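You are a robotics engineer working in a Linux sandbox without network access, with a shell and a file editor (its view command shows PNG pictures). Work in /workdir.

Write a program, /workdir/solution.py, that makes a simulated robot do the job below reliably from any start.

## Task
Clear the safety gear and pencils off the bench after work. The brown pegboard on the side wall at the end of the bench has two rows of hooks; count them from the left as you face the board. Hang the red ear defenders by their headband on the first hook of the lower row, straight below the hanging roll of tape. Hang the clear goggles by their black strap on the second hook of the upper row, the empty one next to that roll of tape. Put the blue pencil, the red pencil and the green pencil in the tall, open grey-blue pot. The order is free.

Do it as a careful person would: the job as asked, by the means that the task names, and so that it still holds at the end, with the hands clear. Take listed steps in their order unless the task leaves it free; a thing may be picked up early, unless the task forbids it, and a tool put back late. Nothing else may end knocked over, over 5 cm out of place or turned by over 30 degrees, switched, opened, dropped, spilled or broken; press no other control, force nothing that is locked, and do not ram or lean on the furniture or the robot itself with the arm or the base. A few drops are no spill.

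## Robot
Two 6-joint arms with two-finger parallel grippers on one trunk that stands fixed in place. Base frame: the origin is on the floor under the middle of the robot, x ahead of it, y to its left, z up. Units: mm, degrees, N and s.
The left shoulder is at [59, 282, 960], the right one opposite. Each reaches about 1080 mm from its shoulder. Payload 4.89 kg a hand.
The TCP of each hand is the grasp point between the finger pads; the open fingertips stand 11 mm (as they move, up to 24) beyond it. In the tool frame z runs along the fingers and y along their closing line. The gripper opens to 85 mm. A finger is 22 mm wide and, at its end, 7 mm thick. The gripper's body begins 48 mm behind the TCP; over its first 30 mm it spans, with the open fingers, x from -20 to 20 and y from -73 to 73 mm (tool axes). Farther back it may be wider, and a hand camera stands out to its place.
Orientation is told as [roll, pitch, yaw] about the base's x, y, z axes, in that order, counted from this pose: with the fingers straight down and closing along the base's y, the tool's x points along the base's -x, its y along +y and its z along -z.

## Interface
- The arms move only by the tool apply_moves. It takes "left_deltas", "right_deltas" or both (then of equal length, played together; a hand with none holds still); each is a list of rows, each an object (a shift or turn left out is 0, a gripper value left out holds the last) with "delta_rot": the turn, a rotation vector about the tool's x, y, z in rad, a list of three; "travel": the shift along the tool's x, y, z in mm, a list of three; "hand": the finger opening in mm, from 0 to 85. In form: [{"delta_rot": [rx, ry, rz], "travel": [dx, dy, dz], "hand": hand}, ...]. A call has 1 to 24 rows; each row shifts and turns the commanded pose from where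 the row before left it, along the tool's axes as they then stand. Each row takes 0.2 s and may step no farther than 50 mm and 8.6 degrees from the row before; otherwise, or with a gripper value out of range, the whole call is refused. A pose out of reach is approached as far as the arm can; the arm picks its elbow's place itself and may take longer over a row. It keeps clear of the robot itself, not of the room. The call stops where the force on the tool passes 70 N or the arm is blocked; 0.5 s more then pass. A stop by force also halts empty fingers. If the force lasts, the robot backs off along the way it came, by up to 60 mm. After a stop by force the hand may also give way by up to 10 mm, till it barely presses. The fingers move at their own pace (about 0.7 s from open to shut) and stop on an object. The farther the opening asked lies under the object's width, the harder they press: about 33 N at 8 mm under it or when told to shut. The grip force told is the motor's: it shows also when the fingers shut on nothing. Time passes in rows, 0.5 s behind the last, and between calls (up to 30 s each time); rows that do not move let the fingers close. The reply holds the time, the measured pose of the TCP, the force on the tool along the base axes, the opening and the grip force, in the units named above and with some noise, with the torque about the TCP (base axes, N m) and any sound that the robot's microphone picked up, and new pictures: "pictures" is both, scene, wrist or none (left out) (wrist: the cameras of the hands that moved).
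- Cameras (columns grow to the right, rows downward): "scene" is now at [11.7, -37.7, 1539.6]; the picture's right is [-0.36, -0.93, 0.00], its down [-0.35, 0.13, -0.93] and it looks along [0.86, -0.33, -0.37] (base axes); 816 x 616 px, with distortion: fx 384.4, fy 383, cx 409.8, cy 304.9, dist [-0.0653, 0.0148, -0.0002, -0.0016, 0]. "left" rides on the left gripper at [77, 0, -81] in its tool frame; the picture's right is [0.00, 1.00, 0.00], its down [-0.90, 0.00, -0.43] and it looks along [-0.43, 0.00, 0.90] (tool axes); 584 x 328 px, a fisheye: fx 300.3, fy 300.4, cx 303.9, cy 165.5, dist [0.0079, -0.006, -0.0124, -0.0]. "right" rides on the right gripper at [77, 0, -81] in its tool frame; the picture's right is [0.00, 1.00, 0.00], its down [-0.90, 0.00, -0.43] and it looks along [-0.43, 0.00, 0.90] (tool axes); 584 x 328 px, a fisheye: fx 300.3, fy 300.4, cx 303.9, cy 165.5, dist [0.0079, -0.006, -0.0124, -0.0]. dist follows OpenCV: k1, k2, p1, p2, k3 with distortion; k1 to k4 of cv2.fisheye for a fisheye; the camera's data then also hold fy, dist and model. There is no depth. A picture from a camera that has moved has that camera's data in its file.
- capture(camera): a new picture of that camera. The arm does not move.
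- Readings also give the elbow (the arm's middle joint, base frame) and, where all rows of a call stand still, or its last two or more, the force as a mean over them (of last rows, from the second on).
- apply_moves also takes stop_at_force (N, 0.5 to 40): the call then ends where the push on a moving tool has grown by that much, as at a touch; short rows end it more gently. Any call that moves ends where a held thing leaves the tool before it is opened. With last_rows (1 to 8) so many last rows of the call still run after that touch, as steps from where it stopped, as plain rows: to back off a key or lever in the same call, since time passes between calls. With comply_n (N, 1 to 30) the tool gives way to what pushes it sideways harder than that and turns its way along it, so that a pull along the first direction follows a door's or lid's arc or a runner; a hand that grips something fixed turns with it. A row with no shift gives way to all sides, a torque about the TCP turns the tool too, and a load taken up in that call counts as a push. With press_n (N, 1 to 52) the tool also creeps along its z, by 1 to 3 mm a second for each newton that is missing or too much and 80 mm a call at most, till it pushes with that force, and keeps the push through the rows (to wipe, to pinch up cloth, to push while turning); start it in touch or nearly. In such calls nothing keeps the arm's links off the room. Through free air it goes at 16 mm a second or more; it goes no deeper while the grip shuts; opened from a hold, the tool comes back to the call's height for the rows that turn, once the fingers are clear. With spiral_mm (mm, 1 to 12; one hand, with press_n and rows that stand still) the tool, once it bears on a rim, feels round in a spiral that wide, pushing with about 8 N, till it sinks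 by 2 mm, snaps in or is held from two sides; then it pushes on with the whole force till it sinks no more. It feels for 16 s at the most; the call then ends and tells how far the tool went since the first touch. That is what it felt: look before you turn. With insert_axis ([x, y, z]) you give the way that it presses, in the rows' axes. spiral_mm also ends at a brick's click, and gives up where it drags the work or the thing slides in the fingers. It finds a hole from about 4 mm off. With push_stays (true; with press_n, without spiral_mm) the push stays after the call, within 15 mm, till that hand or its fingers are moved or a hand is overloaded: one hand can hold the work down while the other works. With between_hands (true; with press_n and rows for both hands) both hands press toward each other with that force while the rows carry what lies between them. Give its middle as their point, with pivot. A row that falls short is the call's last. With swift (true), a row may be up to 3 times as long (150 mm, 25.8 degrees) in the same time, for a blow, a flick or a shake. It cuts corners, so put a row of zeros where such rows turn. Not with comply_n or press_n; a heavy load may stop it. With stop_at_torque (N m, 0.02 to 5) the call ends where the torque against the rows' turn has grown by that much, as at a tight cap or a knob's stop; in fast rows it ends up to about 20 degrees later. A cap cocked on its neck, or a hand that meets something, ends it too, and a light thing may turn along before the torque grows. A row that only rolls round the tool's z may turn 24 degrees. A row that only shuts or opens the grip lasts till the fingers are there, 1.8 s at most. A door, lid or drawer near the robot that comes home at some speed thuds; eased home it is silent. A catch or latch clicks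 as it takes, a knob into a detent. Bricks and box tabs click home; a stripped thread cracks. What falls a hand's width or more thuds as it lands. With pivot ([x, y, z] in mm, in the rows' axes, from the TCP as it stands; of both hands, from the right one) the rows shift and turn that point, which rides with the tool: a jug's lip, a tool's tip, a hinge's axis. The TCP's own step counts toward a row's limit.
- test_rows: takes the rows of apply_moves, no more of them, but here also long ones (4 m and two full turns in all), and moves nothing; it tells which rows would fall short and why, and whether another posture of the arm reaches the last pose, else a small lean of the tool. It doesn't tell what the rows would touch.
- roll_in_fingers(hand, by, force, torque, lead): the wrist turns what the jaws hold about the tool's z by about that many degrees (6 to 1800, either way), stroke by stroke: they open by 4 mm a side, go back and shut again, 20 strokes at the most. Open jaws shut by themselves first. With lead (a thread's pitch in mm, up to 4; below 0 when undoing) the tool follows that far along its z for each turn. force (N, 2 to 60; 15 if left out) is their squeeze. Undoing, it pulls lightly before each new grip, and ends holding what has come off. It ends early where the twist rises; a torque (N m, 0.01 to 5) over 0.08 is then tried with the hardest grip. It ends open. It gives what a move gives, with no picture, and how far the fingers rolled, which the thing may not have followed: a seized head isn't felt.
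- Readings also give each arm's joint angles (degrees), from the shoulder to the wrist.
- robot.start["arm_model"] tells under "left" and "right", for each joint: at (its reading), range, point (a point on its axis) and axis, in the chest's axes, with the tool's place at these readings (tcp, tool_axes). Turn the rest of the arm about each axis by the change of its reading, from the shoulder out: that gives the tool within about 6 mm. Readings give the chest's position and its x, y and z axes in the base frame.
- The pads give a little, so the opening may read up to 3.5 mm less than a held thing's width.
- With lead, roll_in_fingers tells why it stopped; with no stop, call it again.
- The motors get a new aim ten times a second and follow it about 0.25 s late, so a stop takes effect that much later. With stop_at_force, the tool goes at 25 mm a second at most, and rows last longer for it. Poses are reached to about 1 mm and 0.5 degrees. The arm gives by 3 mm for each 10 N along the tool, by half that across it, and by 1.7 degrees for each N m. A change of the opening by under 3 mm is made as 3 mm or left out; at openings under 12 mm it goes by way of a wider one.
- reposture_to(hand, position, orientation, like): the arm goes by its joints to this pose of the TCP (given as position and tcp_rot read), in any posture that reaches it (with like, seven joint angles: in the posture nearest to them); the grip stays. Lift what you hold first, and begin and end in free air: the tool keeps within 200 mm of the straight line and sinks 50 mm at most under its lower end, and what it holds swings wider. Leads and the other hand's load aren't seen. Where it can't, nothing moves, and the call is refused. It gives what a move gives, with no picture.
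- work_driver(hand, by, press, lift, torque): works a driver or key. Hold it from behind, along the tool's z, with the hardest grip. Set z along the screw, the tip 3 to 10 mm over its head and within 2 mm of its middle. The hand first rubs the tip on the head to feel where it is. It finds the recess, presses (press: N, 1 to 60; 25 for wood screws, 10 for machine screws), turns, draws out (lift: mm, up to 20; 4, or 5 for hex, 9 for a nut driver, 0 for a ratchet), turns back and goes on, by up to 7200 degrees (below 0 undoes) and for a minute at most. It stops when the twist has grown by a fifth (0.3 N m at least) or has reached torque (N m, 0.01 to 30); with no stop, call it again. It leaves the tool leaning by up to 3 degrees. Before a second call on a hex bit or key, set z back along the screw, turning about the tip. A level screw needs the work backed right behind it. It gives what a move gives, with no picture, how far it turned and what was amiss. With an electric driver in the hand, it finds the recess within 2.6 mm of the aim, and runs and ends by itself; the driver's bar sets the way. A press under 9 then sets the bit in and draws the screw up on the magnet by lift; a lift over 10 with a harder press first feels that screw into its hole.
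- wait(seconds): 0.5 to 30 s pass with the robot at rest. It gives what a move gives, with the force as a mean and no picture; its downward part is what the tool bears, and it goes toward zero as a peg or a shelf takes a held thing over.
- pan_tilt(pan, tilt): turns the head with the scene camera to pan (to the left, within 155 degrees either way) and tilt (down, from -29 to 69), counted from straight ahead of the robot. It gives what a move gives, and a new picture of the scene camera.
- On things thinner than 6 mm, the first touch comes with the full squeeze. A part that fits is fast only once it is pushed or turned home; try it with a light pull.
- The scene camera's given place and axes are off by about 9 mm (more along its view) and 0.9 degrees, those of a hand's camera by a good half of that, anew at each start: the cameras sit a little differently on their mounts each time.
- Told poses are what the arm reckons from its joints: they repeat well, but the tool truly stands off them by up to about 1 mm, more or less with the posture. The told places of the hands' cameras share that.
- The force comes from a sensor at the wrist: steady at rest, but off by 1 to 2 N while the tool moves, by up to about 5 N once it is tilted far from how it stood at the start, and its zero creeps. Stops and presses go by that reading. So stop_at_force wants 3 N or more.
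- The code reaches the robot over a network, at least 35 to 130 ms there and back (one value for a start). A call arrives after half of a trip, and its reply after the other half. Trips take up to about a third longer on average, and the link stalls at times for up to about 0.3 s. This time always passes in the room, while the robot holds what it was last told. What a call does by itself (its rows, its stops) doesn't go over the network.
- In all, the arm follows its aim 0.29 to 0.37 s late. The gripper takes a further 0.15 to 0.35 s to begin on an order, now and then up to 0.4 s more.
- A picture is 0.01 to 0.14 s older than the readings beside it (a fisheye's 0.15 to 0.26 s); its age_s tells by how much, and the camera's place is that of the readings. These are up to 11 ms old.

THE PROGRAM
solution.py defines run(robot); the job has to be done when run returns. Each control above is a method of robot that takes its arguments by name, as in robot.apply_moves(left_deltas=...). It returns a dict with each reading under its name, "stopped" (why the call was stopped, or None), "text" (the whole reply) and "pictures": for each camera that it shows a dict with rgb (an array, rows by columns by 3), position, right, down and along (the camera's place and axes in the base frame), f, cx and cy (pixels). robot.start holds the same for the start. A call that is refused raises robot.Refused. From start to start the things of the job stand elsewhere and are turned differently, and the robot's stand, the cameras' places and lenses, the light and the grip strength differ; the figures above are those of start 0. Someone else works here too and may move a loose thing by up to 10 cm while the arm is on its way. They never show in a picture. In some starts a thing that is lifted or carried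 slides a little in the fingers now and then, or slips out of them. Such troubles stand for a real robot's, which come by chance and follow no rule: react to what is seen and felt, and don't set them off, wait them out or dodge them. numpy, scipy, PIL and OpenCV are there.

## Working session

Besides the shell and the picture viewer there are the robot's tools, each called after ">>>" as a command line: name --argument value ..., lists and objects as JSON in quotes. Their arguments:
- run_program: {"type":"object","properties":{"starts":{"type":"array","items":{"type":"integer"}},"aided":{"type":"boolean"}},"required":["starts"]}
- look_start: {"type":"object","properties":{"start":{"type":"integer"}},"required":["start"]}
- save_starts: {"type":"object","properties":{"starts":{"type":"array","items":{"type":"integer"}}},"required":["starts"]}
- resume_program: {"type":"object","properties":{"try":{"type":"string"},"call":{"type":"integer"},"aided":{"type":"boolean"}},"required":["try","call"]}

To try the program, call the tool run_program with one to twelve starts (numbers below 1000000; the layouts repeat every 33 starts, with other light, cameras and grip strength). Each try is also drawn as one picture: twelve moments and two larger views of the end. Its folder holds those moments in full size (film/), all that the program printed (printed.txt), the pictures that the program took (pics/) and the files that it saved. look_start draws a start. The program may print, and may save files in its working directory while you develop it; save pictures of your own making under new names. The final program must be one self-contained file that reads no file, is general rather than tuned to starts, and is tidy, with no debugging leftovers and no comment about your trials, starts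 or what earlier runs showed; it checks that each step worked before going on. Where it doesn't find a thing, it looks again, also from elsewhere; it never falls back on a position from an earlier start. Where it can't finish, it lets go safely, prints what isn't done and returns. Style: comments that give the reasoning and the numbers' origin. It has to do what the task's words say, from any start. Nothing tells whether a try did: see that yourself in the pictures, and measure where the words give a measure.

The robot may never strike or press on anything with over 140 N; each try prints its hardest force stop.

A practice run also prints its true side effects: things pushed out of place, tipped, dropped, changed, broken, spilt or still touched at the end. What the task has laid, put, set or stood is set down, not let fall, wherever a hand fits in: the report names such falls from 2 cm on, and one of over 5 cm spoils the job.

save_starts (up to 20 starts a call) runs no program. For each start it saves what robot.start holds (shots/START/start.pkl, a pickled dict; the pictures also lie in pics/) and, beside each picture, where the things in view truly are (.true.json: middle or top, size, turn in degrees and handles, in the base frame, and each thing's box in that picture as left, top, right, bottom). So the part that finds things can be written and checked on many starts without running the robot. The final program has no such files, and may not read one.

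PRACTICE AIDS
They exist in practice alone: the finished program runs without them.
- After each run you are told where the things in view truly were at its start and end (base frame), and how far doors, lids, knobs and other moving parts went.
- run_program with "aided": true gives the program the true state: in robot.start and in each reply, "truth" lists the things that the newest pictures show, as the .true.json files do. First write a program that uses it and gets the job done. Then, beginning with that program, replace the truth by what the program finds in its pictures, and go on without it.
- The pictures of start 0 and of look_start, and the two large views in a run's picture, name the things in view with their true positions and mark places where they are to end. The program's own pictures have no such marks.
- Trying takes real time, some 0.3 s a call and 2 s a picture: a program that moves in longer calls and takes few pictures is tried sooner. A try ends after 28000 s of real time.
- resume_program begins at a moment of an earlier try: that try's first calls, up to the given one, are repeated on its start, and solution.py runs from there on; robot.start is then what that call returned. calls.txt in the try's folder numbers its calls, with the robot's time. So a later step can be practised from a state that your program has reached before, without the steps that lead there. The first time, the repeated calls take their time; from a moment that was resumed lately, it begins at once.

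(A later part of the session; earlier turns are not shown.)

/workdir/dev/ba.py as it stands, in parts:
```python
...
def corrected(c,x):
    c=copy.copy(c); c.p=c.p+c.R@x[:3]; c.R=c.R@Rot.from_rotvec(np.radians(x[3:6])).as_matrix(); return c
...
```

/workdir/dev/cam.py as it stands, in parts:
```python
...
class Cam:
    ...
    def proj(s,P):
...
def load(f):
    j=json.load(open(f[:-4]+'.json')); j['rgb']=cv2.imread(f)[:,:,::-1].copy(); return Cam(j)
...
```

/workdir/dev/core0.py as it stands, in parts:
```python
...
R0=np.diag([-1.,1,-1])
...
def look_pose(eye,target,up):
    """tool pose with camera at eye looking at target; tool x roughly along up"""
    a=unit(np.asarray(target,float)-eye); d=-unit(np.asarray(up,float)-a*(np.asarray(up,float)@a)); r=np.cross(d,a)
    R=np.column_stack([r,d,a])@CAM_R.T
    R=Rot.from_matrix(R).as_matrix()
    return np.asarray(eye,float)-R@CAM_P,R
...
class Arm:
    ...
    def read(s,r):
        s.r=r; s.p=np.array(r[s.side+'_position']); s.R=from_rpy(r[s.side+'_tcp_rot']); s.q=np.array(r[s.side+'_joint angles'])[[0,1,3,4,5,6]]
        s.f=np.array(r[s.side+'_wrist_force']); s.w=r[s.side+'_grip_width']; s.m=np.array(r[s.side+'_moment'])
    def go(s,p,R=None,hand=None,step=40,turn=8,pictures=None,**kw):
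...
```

View /workdir/pics/a.png

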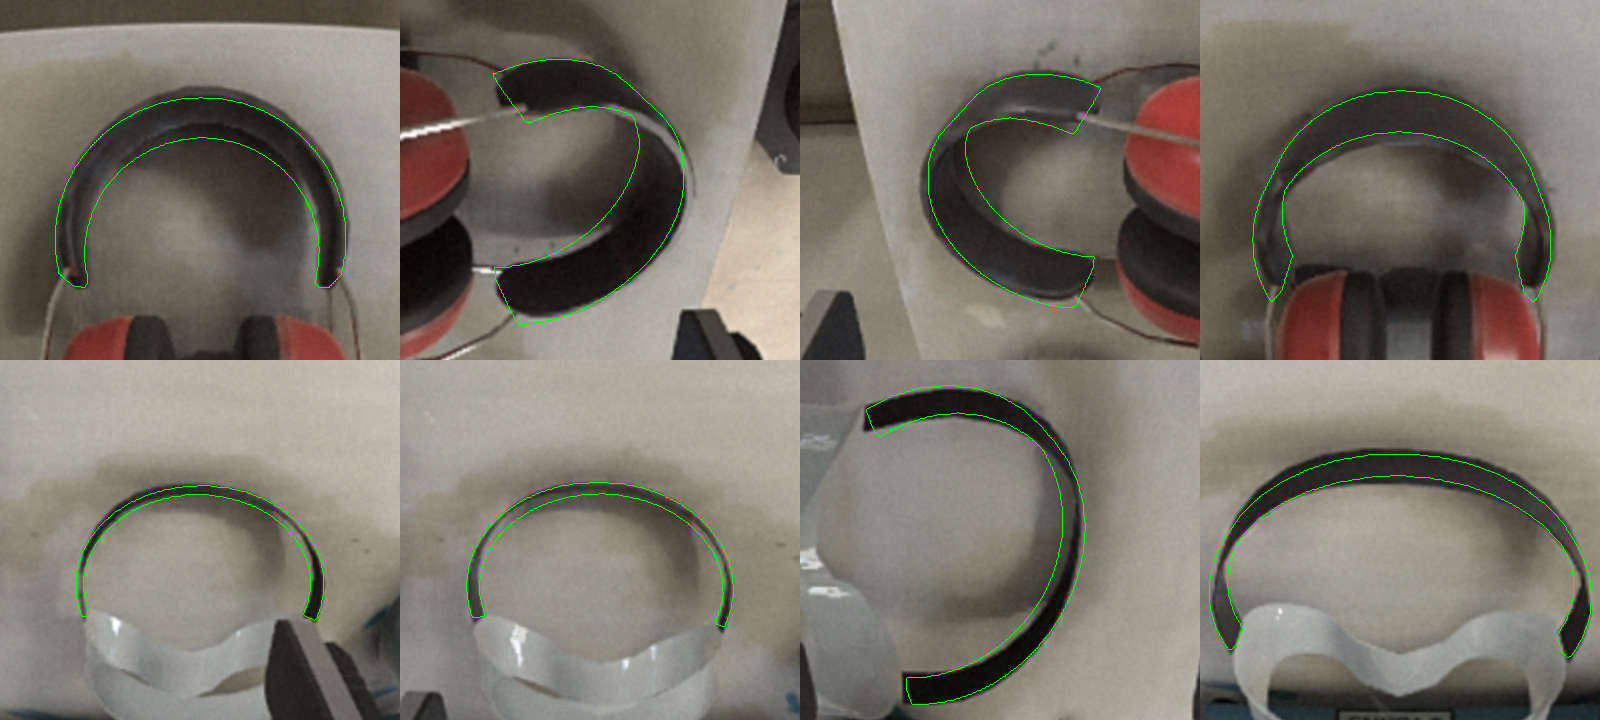

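```bash
cd /workdir && cat > dev/shape2.py <<'E'
import sys,glob; sys.path.insert(0,'/workdir/dev')
from ba import *
from scipy.optimize import minimize
from scipy.ndimage import map_coordinates
x=np.array([4.5,.5,-9.6,-.2,-.1,-.05])
def band(m,c0,yaw):
    apex,h,tilt,A,B,th,t,w,dy,ct,cur=m
    a=np.array([np.cos(yaw),np.sin(yaw),0]); n=np.array([0,0,1.]); s=np.cross(a,n); tl=np.radians(tilt); ct=np.radians(ct)
    a2=a*np.cos(tl)-n*np.sin(tl); n2=n*np.cos(ct)+a*np.sin(ct); a3=np.cross(n2,s); o=np.r_[c0,850+h]+a*apex+[0,dy,0]
    f=np.radians(np.linspace(-th,th,41))[:,None]; C=o+B*(np.cos(f)-1)*a2+A*np.sin(f)*s+cur*np.sin(f)**2*n
    r=np.cos(f)/B*a3+np.sin(f)/A*s; r/=np.linalg.norm(r,axis=1,keepdims=True)
    return np.stack([C+i*t/2*r+j*w/2*n2 for i,j in((1,.8),(0,1),(-1,.8),(-1,-.8),(0,-1),(1,-.8))],1)
def sides(c,V):
    uv=c.proj(V); m=uv.mean(1); t=np.gradient(m,axis=0); t/=np.linalg.norm(t,axis=1,keepdims=True); n=t[:,::-1]*[1,-1]
    o=((uv-m[:,None])*n[:,None]).sum(2); return m,n,o.min(1)[:,None],o.max(1)[:,None]
def score(c,g,V,d=1.2):
    m,n,lo,hi=sides(c,V); f=lambda q:map_coordinates(g,[q[:,1],q[:,0]],order=1,mode='nearest'); e=np.minimum(d,(hi-lo)/2)
    return (np.tanh(2*(f(m+n*(hi+d))-f(m+n*(hi-e))))+np.tanh(2*(f(m+n*(lo-d))-f(m+n*(lo+e)))))[1:-1].mean()/2
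out=[]
for nm,ids,c0,yaw,m0 in(('ear',(2,4,13,16,19,27),(750,-370),180,[88,17,14,55,55,105,9,34,0,14,0]),('gog',(7,9,22,24),(809,-153),178,[78,10,20,80,62,105,2,20,-1,0,0])):
    C=[corrected(load(f'runs/005_start0/pics/{i:03d}_right.png'),x) for i in ids]
    m=np.array(m0,float)
    for sg,d in((2,3),(1.2,2),(.6,1.2),(.6,1.2)):
        G=[cv2.GaussianBlur(np.log(c.rgb.max(2)+10.),(0,0),sg) for c in C]
        def f(m):
            m=m.copy(); m[5]=m0[5]
            if sg>1: m[6:8]=m0[6:8]
            V=band(m,c0,np.radians(yaw)); return -np.mean([score(c,g,V,d) for c,g in zip(C,G)])
        m=minimize(f,m,method='Nelder-Mead',options=dict(initial_simplex=m+np.vstack([np.zeros(11),np.diag([2,2,3,2,2,5,1,2,2,5,2])]),maxfev=1500)).x; m[5]=m0[5]
        if sg>1: m[6:8]=m0[6:8]
    print(nm,'apex,h,tilt,A,B,th,t,w,dy,ct,cur',m.round(1),f(m))
    for c in C[-4:]:
        V=band(m,c0,np.radians(yaw)); im=cv2.resize(c.rgb[:,:,::-1],None,fx=2,fy=2,interpolation=cv2.INTER_CUBIC)
        mm,n,lo,hi=sides(c,V)
        for q in np.vstack([mm+n*lo,mm+n*hi]): cv2.circle(im,tuple(np.round(q*2+.5).astype(int)),1,(0,255,0),-1)
        u,v=(c.proj(V).reshape(-1,2).mean(0)*2).astype(int); im=cv2.copyMakeBorder(im,200,200,200,200,0); out.append(im[v+20:v+380,u:u+400])
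cv2.imwrite('pics/a.png',np.vstack([np.hstack(out[:4]),np.hstack(out[4:])]))
E
time python3 dev/shape2.py
```

```text
ear apex,h,tilt,A,B,th,t,w,dy,ct,cur [ 86.9  14.8   9.6  53.5  52.9 105.    6.9  33.2  -1.9  19.2   1.2] -0.45321520229915196
gog apex,h,tilt,A,B,th,t,w,dy,ct,cur [ 78.2   7.   21.3  80.   60.3 105.    2.1  20.8  -2.5  -1.3   0. ] -0.733828627892642
real	0m9.358s
user	0m9.422s
sys	0m0.108s
```

View /workdir/pics/a.png

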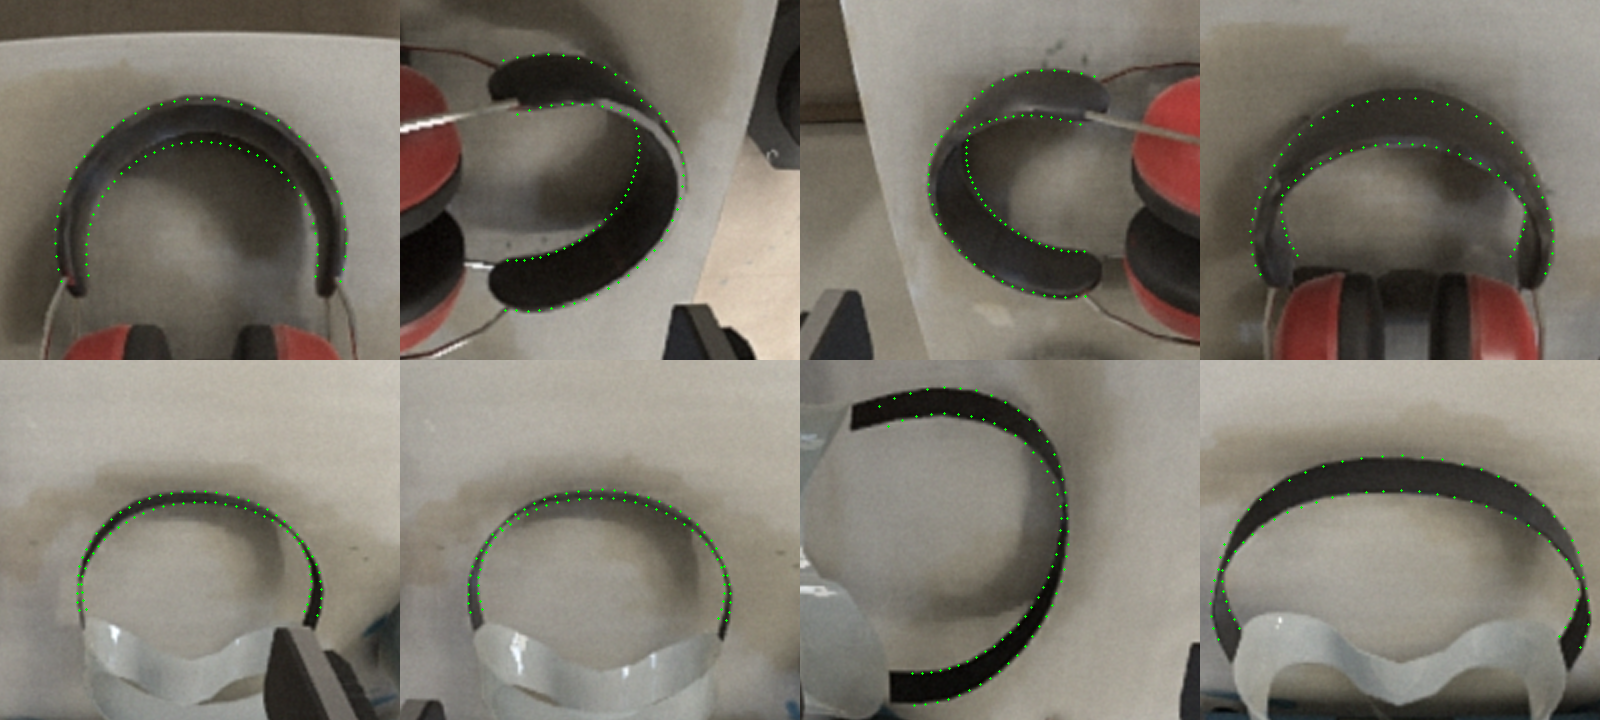

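```bash
cd /workdir && cat > dev/st.py <<'E'
import sys,glob,time; sys.path.insert(0,'/workdir/dev')
from ba import *
def fingers(c):
    m=np.ones((328,584),np.uint8); m[200:,:222]=0; m[200:,372:]=0
    m[200:262,:110]=1; m[200:262,490:]=1
    uu,vv=np.meshgrid(np.arange(584),np.arange(328)); m[np.hypot(uu-304,vv-165)>300]=0
    return m
def cloud(C,bench=850,px=1.5):
    xs=np.arange(480,1300,px); ys=np.arange(min(c.p[1] for c in C)-420,max(c.p[1] for c in C)+420,px)
    G=np.stack(np.meshgrid(xs,ys,[bench],indexing='ij'),-1)[:,:,0]
    O=[];V=[]
    for c in C:
        uv=c.proj(G).astype(np.float32); im=np.log(c.rgb.astype(np.float32)+20)
        o=cv2.remap(im,uv[...,0],uv[...,1],cv2.INTER_LINEAR,borderMode=cv2.BORDER_REPLICATE); o=cv2.GaussianBlur(o,(0,0),.8); o-=cv2.GaussianBlur(o,(0,0),3)
        o=o.mean(2)
        o/=np.sqrt(cv2.blur(o*o,(7,7))+.012**2)
        v=cv2.erode(cv2.remap(fingers(c),uv[...,0],uv[...,1],cv2.INTER_NEAREST),np.ones((7,7))); O.append(o*v); V.append(v)
    H=C[0].p[2]-bench; ks=np.arange(-.04,1.6,.0125); out=[]
    for r,c in enumerate(C):
        nb=sorted(range(len(C)),key=lambda i:np.linalg.norm(C[i].p-c.p))[1:5]
        j0,j1=np.searchsorted(ys,[c.p[1]-330,c.p[1]+330]); ref=O[r][:,j0:j1]; S=np.empty((len(ks),)+ref.shape,np.float32)
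        for n,k in enumerate(ks):
            a=np.full(ref.shape,-1,np.float32); b=a.copy()
            for i in nb:
                d=(c.p-C[i].p)[:2]*k/px
                w=cv2.warpAffine(O[i],np.array([[1,0,d[1]+j0],[0,1,d[0]]]),ref.shape[::-1],flags=cv2.INTER_LINEAR|cv2.WARP_INVERSE_MAP)
                s=cv2.blur(ref*w,(7,7))/np.sqrt((cv2.blur(w*w,(7,7))+.05)*(cv2.blur(ref*ref,(7,7))+.05)); b=np.maximum(b,np.minimum(a,s)); a=np.maximum(a,s)
            S[n]=(a+b)/2
        best=S.argmax(0); top=S.max(0); S[np.abs(np.arange(len(ks))[:,None,None]-best)<=4]=-1
        ok=(top>.65)&(top-S.max(0)>.08)&(np.abs(ref)>.5)
        k=ks[best[ok]]; P=c.p+(G[:,j0:j1][ok]-c.p)/(1+k)[:,None]; out.append(P)
    return out
if __name__=='__main__':
    from scipy.spatial import cKDTree
    d='runs/005_start0/pics/'; ims=[]; allP=[]
    for side,ids,x in(('right',(2,4,7,9),[4.3,.2,-10.1,0,0,-.1]),('left',(57,59,62,64,67),[-4.9,3.7,.1,0,0,.1])):
        C=[corrected(load(d+f'{i:03d}_{side}.png'),np.array(x)) for i in ids]; t=time.time(); Ps=cloud(C); print(time.time()-t,[len(p) for p in Ps])
        for r,P in enumerate(Ps):
            T=cKDTree(np.vstack(Ps[:r]+Ps[r+1:])); dd=T.query(P,k=4,distance_upper_bound=6)[0][:,-1]; allP.append(P[dd<6])
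        h=np.vstack(allP[-len(C):])[:,2]; print(np.histogram(h,np.arange(836,870,2)))
    P=np.vstack(allP); P=P[np.argsort(P[:,2])]
    im=np.zeros((900,1650,3),np.uint8); col=cv2.applyColorMap(np.clip((P[:,2]-845)*1.2,0,255).astype(np.uint8),cv2.COLORMAP_TURBO)[:,0]
    for p,c in zip(P,col): cv2.circle(im,(int((620-p[1])*1.25),int((1200-p[0])*1.25)),1,c.tolist(),-1)
    cv2.imwrite('pics/a.png',im[:800])
E
python3 dev/st.py
```

```text
4.77656626701355 [14076, 16351, 14241, 15886]
(array([    0,  1028,     0,     0,  4741,     0, 11791,     0,  3724,
           0,     0,  2277,     0,  2035,     0,  2546]), array([836, 838, 840, 842, 844, 846, 848, 850, 852, 854, 856, 858, 860,
       862, 864, 866, 868]))
6.795940637588501 [14977, 16255, 13637, 14513, 14670]
(array([    0,  1347,     0,     0,  7177,     0, 20443,     0,  5890,
           0,     0,  1811,     0,  1311,     0,  1692]), array([836, 838, 840, 842, 844, 846, 848, 850, 852, 854, 856, 858, 860,
       862, 864, 866, 868]))
```

View /workdir/pics/a.png

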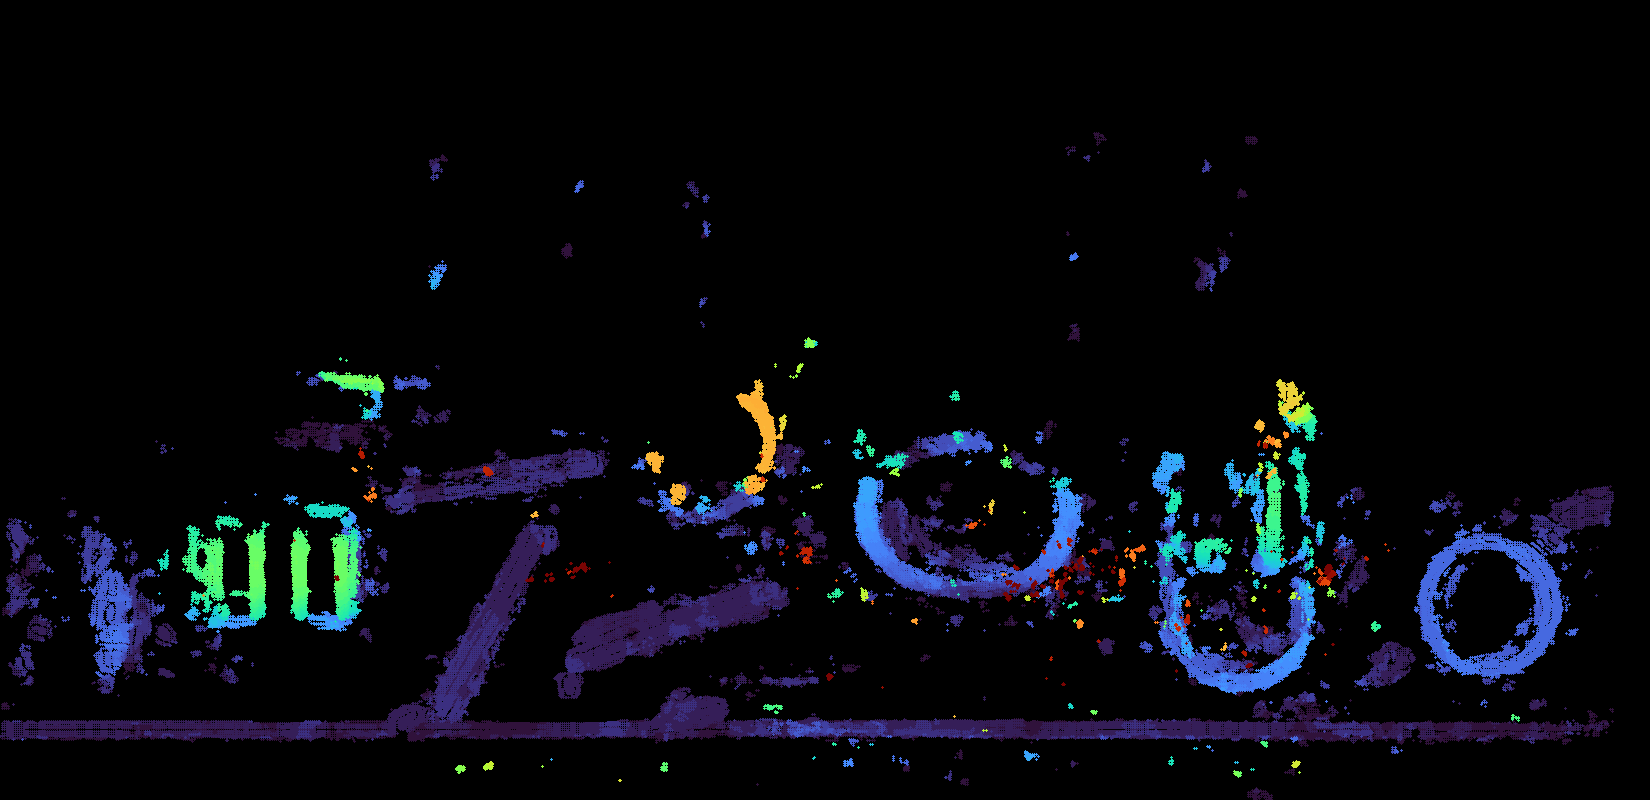

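```bash
cd /workdir && cat dev/core0.py | sed "s/^        print(s.side,'t'.*/        if np.linalg.norm(s.p-p)>3: print('short',s.side,np.round(s.p-p),s.q)/" > solution.py && cat >> solution.py <<'E'

def run(robot):
    import pickle
    A=Arm(robot,'right'); L=Arm(robot,'left'); D={}
    hk=np.array([t['top'] for t in robot.start['truth'] if 'top second' in t['name']][0])
    def keep(key,r,side):
        D.setdefault(key,[]).append({k:v for k,v in r.items() if k not in('pictures','text')}|{'pictures':{side:r['pictures'][side]}})
    def look(key,A,eye,d,up,hand):
        eye=np.array(eye,float)
        p,R=look_pose(eye,eye+d,up)
        A.go(p,R,hand=hand); r=robot.apply_moves(**{A.side+'_deltas':[{},{},{}]},pictures='wrist'); A.read(r); keep(key,r,A.side)
    def az(a,e): return np.array([np.cos(np.radians(a))*np.cos(np.radians(e)),np.sin(np.radians(a))*np.cos(np.radians(e)),np.sin(np.radians(e))])
    for x,y in((600,-240),(560,-420)): look('calR',A,(x,y,1250),az(0,-85),(-1,0,0),85)
    for x,y in((600,240),(560,420)): look('calL',L,(x,y,1250),az(0,-85),(-1,0,0),85)
    d=az(0,-52); up=az(0,38)
    for i,y in enumerate((-500,-410,-320,-230,-140,-50)): look('right',A,np.array((500,y,1300))+up*35*(-1)**i,d,(-1,0,0),0)
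    A.go((480,-350,1250),R0,hand=85)
    for e in ((380,-380,1480),(450,-390,1560),(530,-390,1490)): look('far',A,e,az(-60,10),(0,0,-1),85)
    for key,h in(('low',hk+[177.8,0,-210]),('up',hk+[0,0,-7])):
        for a,e in(((-76,0),(-58,25),(-40,0)) if key=='low' else ((-76,12),(-58,28),(-40,8))): look(key,A,h-220*az(a,e),az(a,e+6),(0,0,-1),85)
    A.go((450,-450,1400),look_pose(np.zeros(3),az(-50,0),(0,0,-1))[1])
    A.go((400,-450,1100),R0)
    keep('board',robot.pan_tilt(pan=-45,tilt=3),'scene')
    for i,y in enumerate((460,370,280,190,100,10,-80)): look('left',L,np.array((500,y,1300))+up*35*(-1)**i,d,(-1,0,0),0)
    L.go((450,450,1250),R0)
    keep('bench',robot.pan_tilt(pan=0,tilt=40),'scene')
    pickle.dump(D,open('data.pkl','wb'))
E
```

```text
(no output)
```

>>> run_program --starts '[10,25,27,30]' --aided true

```text
start 10: the program ran to its end; ended at 90 s after 58 calls; force stops 0; side effects: none; picture: runs/006_start10/film.png
truly, at the start (base frame, mm): ear defenders middle [750.0, -370.0, 891.0], turned 90.0 degrees; safety goggles middle [808.0, -187.0, 887.0], turned -80.0 degrees; top second tool board hook top [551.0, -778.0, 1656.0], turned -180.0 degrees; worn pencil middle [638.0, 97.0, 854.0], turned -83.0 degrees; blue brush pot middle [840.0, 29.0, 920.0], turned -73.0 degrees; worn pencil middle [704.0, 24.0, 854.0], turned -98.0 degrees; worn pencil middle [825.0, 202.0, 854.0], turned -126.0 degrees; porcelain mill jar middle [750.0, 404.0, 895.0], turned 90.0 degrees
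truly, at the end (base frame, mm): ear defenders middle [750.0, -370.0, 891.0], turned 90.0 degrees; safety goggles middle [808.0, -187.0, 887.0], turned -80.0 degrees; worn pencil middle [638.0, 97.0, 854.0], turned -83.0 degrees; blue brush pot middle [840.0, 29.0, 920.0], turned -73.0 degrees; worn pencil middle [704.0, 24.0, 854.0], turned -98.0 degrees; worn pencil middle [825.0, 202.0, 854.0], turned -126.0 degrees; catch dish middle [718.0, -570.0, 860.0], turned 90.0 degrees
truly, parts that move: three roll mill gap dial turns from 0 (shut) to 60 (open) degrees: 0 at the start, 0 to 0 on the way, 0 at the end; front jar roller turns from 0 (shut) to 360 (open) degrees: 0 at the start, 0 to 0 on the way, 0 at the end; jar mill speed dial turns from 0 (shut) to 120 (open) degrees: 0 at the start, 0 to 0 on the way, 0 at the end; feed roller of the mill turns from 0 (shut) to 360 (open) degrees: 0 at the start, 0 to 0 on the way, 0 at the end; three roll mill run switch turns from -7 (shut) to 7 (open) degrees: -7 at the start, -7 to -7 on the way, -7 at the end; roller guard turns from 0 (shut) to 95 (open) degrees: -0 at the start, -0 to -0 on the way, -0 at the end; sieve shaker start button slides from 0 (shut) to 4 (open) mm: -0 at the start, -0 to -0 on the way, -0 at the end; sieve shaker timer dial turns from 0 (shut) to 60 (open) degrees: 0 at the start, 0 to 0 on the way, 0 at the end
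short right [  2.   8. -11.] [  5.6 -20.9  87.  119.4 149.   30.6]

start 25: the program ran to its end; ended at 91 s after 58 calls; force stops 0; side effects: none; picture: runs/006_start25/film.png
truly, at the start (base frame, mm): ear defenders middle [750.0, -370.0, 891.0], turned 90.0 degrees; safety goggles middle [820.0, -194.0, 887.0], turned 92.0 degrees; top second tool board hook top [551.0, -778.0, 1656.0], turned -180.0 degrees; worn pencil middle [649.0, -80.0, 854.0], turned 99.0 degrees; blue brush pot middle [849.0, 38.0, 920.0], turned -178.0 degrees; worn pencil middle [720.0, 50.0, 854.0], turned 90.0 degrees; worn pencil middle [754.0, 77.0, 854.0], turned -97.0 degrees; porcelain mill jar middle [750.0, 404.0, 895.0], turned 90.0 degrees
truly, at the end (base frame, mm): ear defenders middle [750.0, -370.0, 891.0], turned 90.0 degrees; safety goggles middle [820.0, -194.0, 887.0], turned 92.0 degrees; worn pencil middle [649.0, -80.0, 854.0], turned 99.0 degrees; blue brush pot middle [849.0, 38.0, 920.0], turned -178.0 degrees; worn pencil middle [720.0, 50.0, 854.0], turned 90.0 degrees; worn pencil middle [754.0, 77.0, 854.0], turned -97.0 degrees; catch dish middle [718.0, -570.0, 860.0], turned 90.0 degrees
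truly, parts that move: three roll mill gap dial turns from 0 (shut) to 60 (open) degrees: 0 at the start, 0 to 0 on the way, 0 at the end; front jar roller turns from 0 (shut) to 360 (open) degrees: 0 at the start, 0 to 0 on the way, 0 at the end; feed roller of the mill turns from 0 (shut) to 360 (open) degrees: 0 at the start, 0 to 0 on the way, 0 at the end; three roll mill run switch turns from -7 (shut) to 7 (open) degrees: -7 at the start, -7 to -7 on the way, -7 at the end; roller guard turns from 0 (shut) to 95 (open) degrees: -0 at the start, -0 to -0 on the way, -0 at the end; sieve shaker start button slides from 0 (shut) to 4 (open) mm: -0 at the start, -0 to -0 on the way, -0 at the end; sieve shaker timer dial turns from 0 (shut) to 60 (open) degrees: 0 at the start, 0 to 0 on the way, 0 at the end; shaker deck slides from -4 (shut) to 4 (open) mm: 0 at the start, 0 to 0 on the way, 0 at the end
short right [  3.   5. -10.] [  5.  -21.   87.1 120.1 148.7  30.4]
short right [-2.  2.  1.] [-28.3 -24.9 115.1  89.7  89.7 -28.5]

start 27: the program ran to its end; ended at 88 s after 58 calls; force stops 0; side effects: none; picture: runs/006_start27/film.png
truly, at the start (base frame, mm): ear defenders middle [682.0, -356.0, 891.0], turned 78.0 degrees; safety goggles middle [710.0, -180.0, 887.0], turned 90.0 degrees; top second tool board hook top [501.0, -778.0, 1656.0], turned -180.0 degrees; worn pencil middle [803.0, 76.0, 854.0], turned -4.0 degrees; blue brush pot middle [763.0, -28.0, 920.0], turned -176.0 degrees; worn pencil middle [616.0, 14.0, 854.0], turned 117.0 degrees; worn pencil middle [799.0, 384.0, 854.0], turned 91.0 degrees; porcelain mill jar middle [700.0, 404.0, 895.0], turned 90.0 degrees
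truly, at the end (base frame, mm): ear defenders middle [682.0, -356.0, 891.0], turned 78.0 degrees; safety goggles middle [710.0, -180.0, 887.0], turned 90.0 degrees; worn pencil middle [803.0, 76.0, 854.0], turned -4.0 degrees; blue brush pot middle [763.0, -28.0, 920.0], turned -176.0 degrees; worn pencil middle [616.0, 14.0, 854.0], turned 117.0 degrees; worn pencil middle [799.0, 384.0, 854.0], turned 91.0 degrees; catch dish middle [668.0, -570.0, 860.0], turned 90.0 degrees; porcelain mill jar middle [700.0, 404.0, 895.0], turned 90.0 degrees; three roll mill gap dial middle [806.0, -438.0, 925.0], turned to 0.0 degrees (shut 0.0, open 60.0)
truly, parts that move: three roll mill gap dial turns from 0 (shut) to 60 (open) degrees: 0 at the start, 0 to 0 on the way, 0 at the end; front jar roller turns from 0 (shut) to 360 (open) degrees: 0 at the start, 0 to 0 on the way, 0 at the end; feed roller of the mill turns from 0 (shut) to 360 (open) degrees: 0 at the start, 0 to 0 on the way, 0 at the end; back jar roller turns from 0 (shut) to 360 (open) degrees: 0 at the start, 0 to 0 on the way, 0 at the end; three roll mill run switch turns from -7 (shut) to 7 (open) degrees: -7 at the start, -7 to -7 on the way, -7 at the end; roller guard turns from 0 (shut) to 95 (open) degrees: -0 at the start, -0 to -0 on the way, -0 at the end; middle roller of the mill turns from 0 (shut) to 360 (open) degrees: -0 at the start, -0 to -0 on the way, -0 at the end; sieve shaker start button slides from 0 (shut) to 4 (open) mm: -0 at the start, -0 to -0 on the way, -0 at the end
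short right [ 2.  6. -9.] [  5.2 -20.9  86.8 119.8 148.7  30.3]

start 30: the program ran to its end; ended at 91 s after 58 calls; force stops 0; side effects: none; picture: runs/006_start30/film.png
truly, at the start (base frame, mm): ear defenders middle [700.0, -470.0, 891.0], turned 90.0 degrees; bottom left tool board hook top [678.0, -878.0, 1453.0], turned -180.0 degrees; safety goggles middle [710.0, -280.0, 887.0], turned 90.0 degrees; top second tool board hook top [501.0, -878.0, 1656.0], turned -180.0 degrees; worn pencil middle [729.0, 136.0, 854.0], turned -105.0 degrees; blue brush pot middle [780.0, -109.0, 920.0], turned 18.0 degrees; worn pencil middle [621.0, 20.0, 854.0], turned -81.0 degrees; worn pencil middle [812.0, 216.0, 854.0], turned -78.0 degrees; porcelain mill jar middle [700.0, 304.0, 895.0], turned 90.0 degrees; open ended tube middle [679.0, 430.0, 862.0], turned 0.0 degrees
truly, at the end (base frame, mm): ear defenders middle [700.0, -470.0, 891.0], turned 90.0 degrees; safety goggles middle [710.0, -280.0, 887.0], turned 90.0 degrees; worn pencil middle [729.0, 136.0, 854.0], turned -105.0 degrees; blue brush pot middle [780.0, -109.0, 920.0], turned 18.0 degrees; worn pencil middle [621.0, 20.0, 854.0], turned -81.0 degrees; worn pencil middle [812.0, 216.0, 854.0], turned -78.0 degrees; catch dish middle [668.0, -670.0, 860.0], turned 90.0 degrees; sieve stack middle [700.0, 560.0, 910.0], turned 90.0 degrees
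truly, parts that move: jar mill speed dial turns from 0 (shut) to 120 (open) degrees: 0 at the start, 0 to 0 on the way, 0 at the end; front jar roller turns from 0 (shut) to 360 (open) degrees: 0 at the start, 0 to 0 on the way, 0 at the end; three roll mill gap dial turns from 0 (shut) to 60 (open) degrees: 0 at the start, 0 to 0 on the way, 0 at the end; back jar roller turns from 0 (shut) to 360 (open) degrees: 0 at the start, 0 to 0 on the way, 0 at the end; sieve shaker start button slides from 0 (shut) to 4 (open) mm: -0 at the start, -0 to -0 on the way, -0 at the end; feed roller of the mill turns from 0 (shut) to 360 (open) degrees: 0 at the start, 0 to 0 on the way, 0 at the end; roller guard turns from 0 (shut) to 95 (open) degrees: -0 at the start, -0 to -0 on the way, -0 at the end; sieve shaker timer dial turns from 0 (shut) to 60 (open) degrees: 0 at the start, 0 to 0 on the way, 0 at the end
short right [  3.   5. -10.] [  5.1 -20.9  86.8 119.6 148.8  30.5]
short left [-3. -1. -0.] [-24.7 -15.1  87.2  72.4  89.6 -24.7]
```

```bash
cd /workdir; ls runs/006_start10; python3 - <<'E'
import pickle,cv2,numpy as np
D=pickle.load(open('runs/006_start10/data.pkl','rb')); E=pickle.load(open('runs/006_start25/data.pkl','rb'))
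g=lambda D,k,i:list(D[k][i]['pictures'].values())[0]['rgb'][:,:,::-1]
ims=[g(D,'right',1),g(D,'right',4),g(D,'left',2)]+[g(E,'far',1),g(E,'low',0),g(E,'low',1),g(E,'low',2),g(E,'up',0),g(E,'up',1)]
ims=[cv2.resize(i,None,fx=.93,fy=.93,interpolation=cv2.INTER_AREA) for i in ims]
cv2.imwrite('pics/a.png',np.vstack([np.hstack(ims[i*3:i*3+3]) for i in range(3)]))
E
```

```text
calls.txt
data.pkl
film
film.png
pics
printed.txt
solution.py
```

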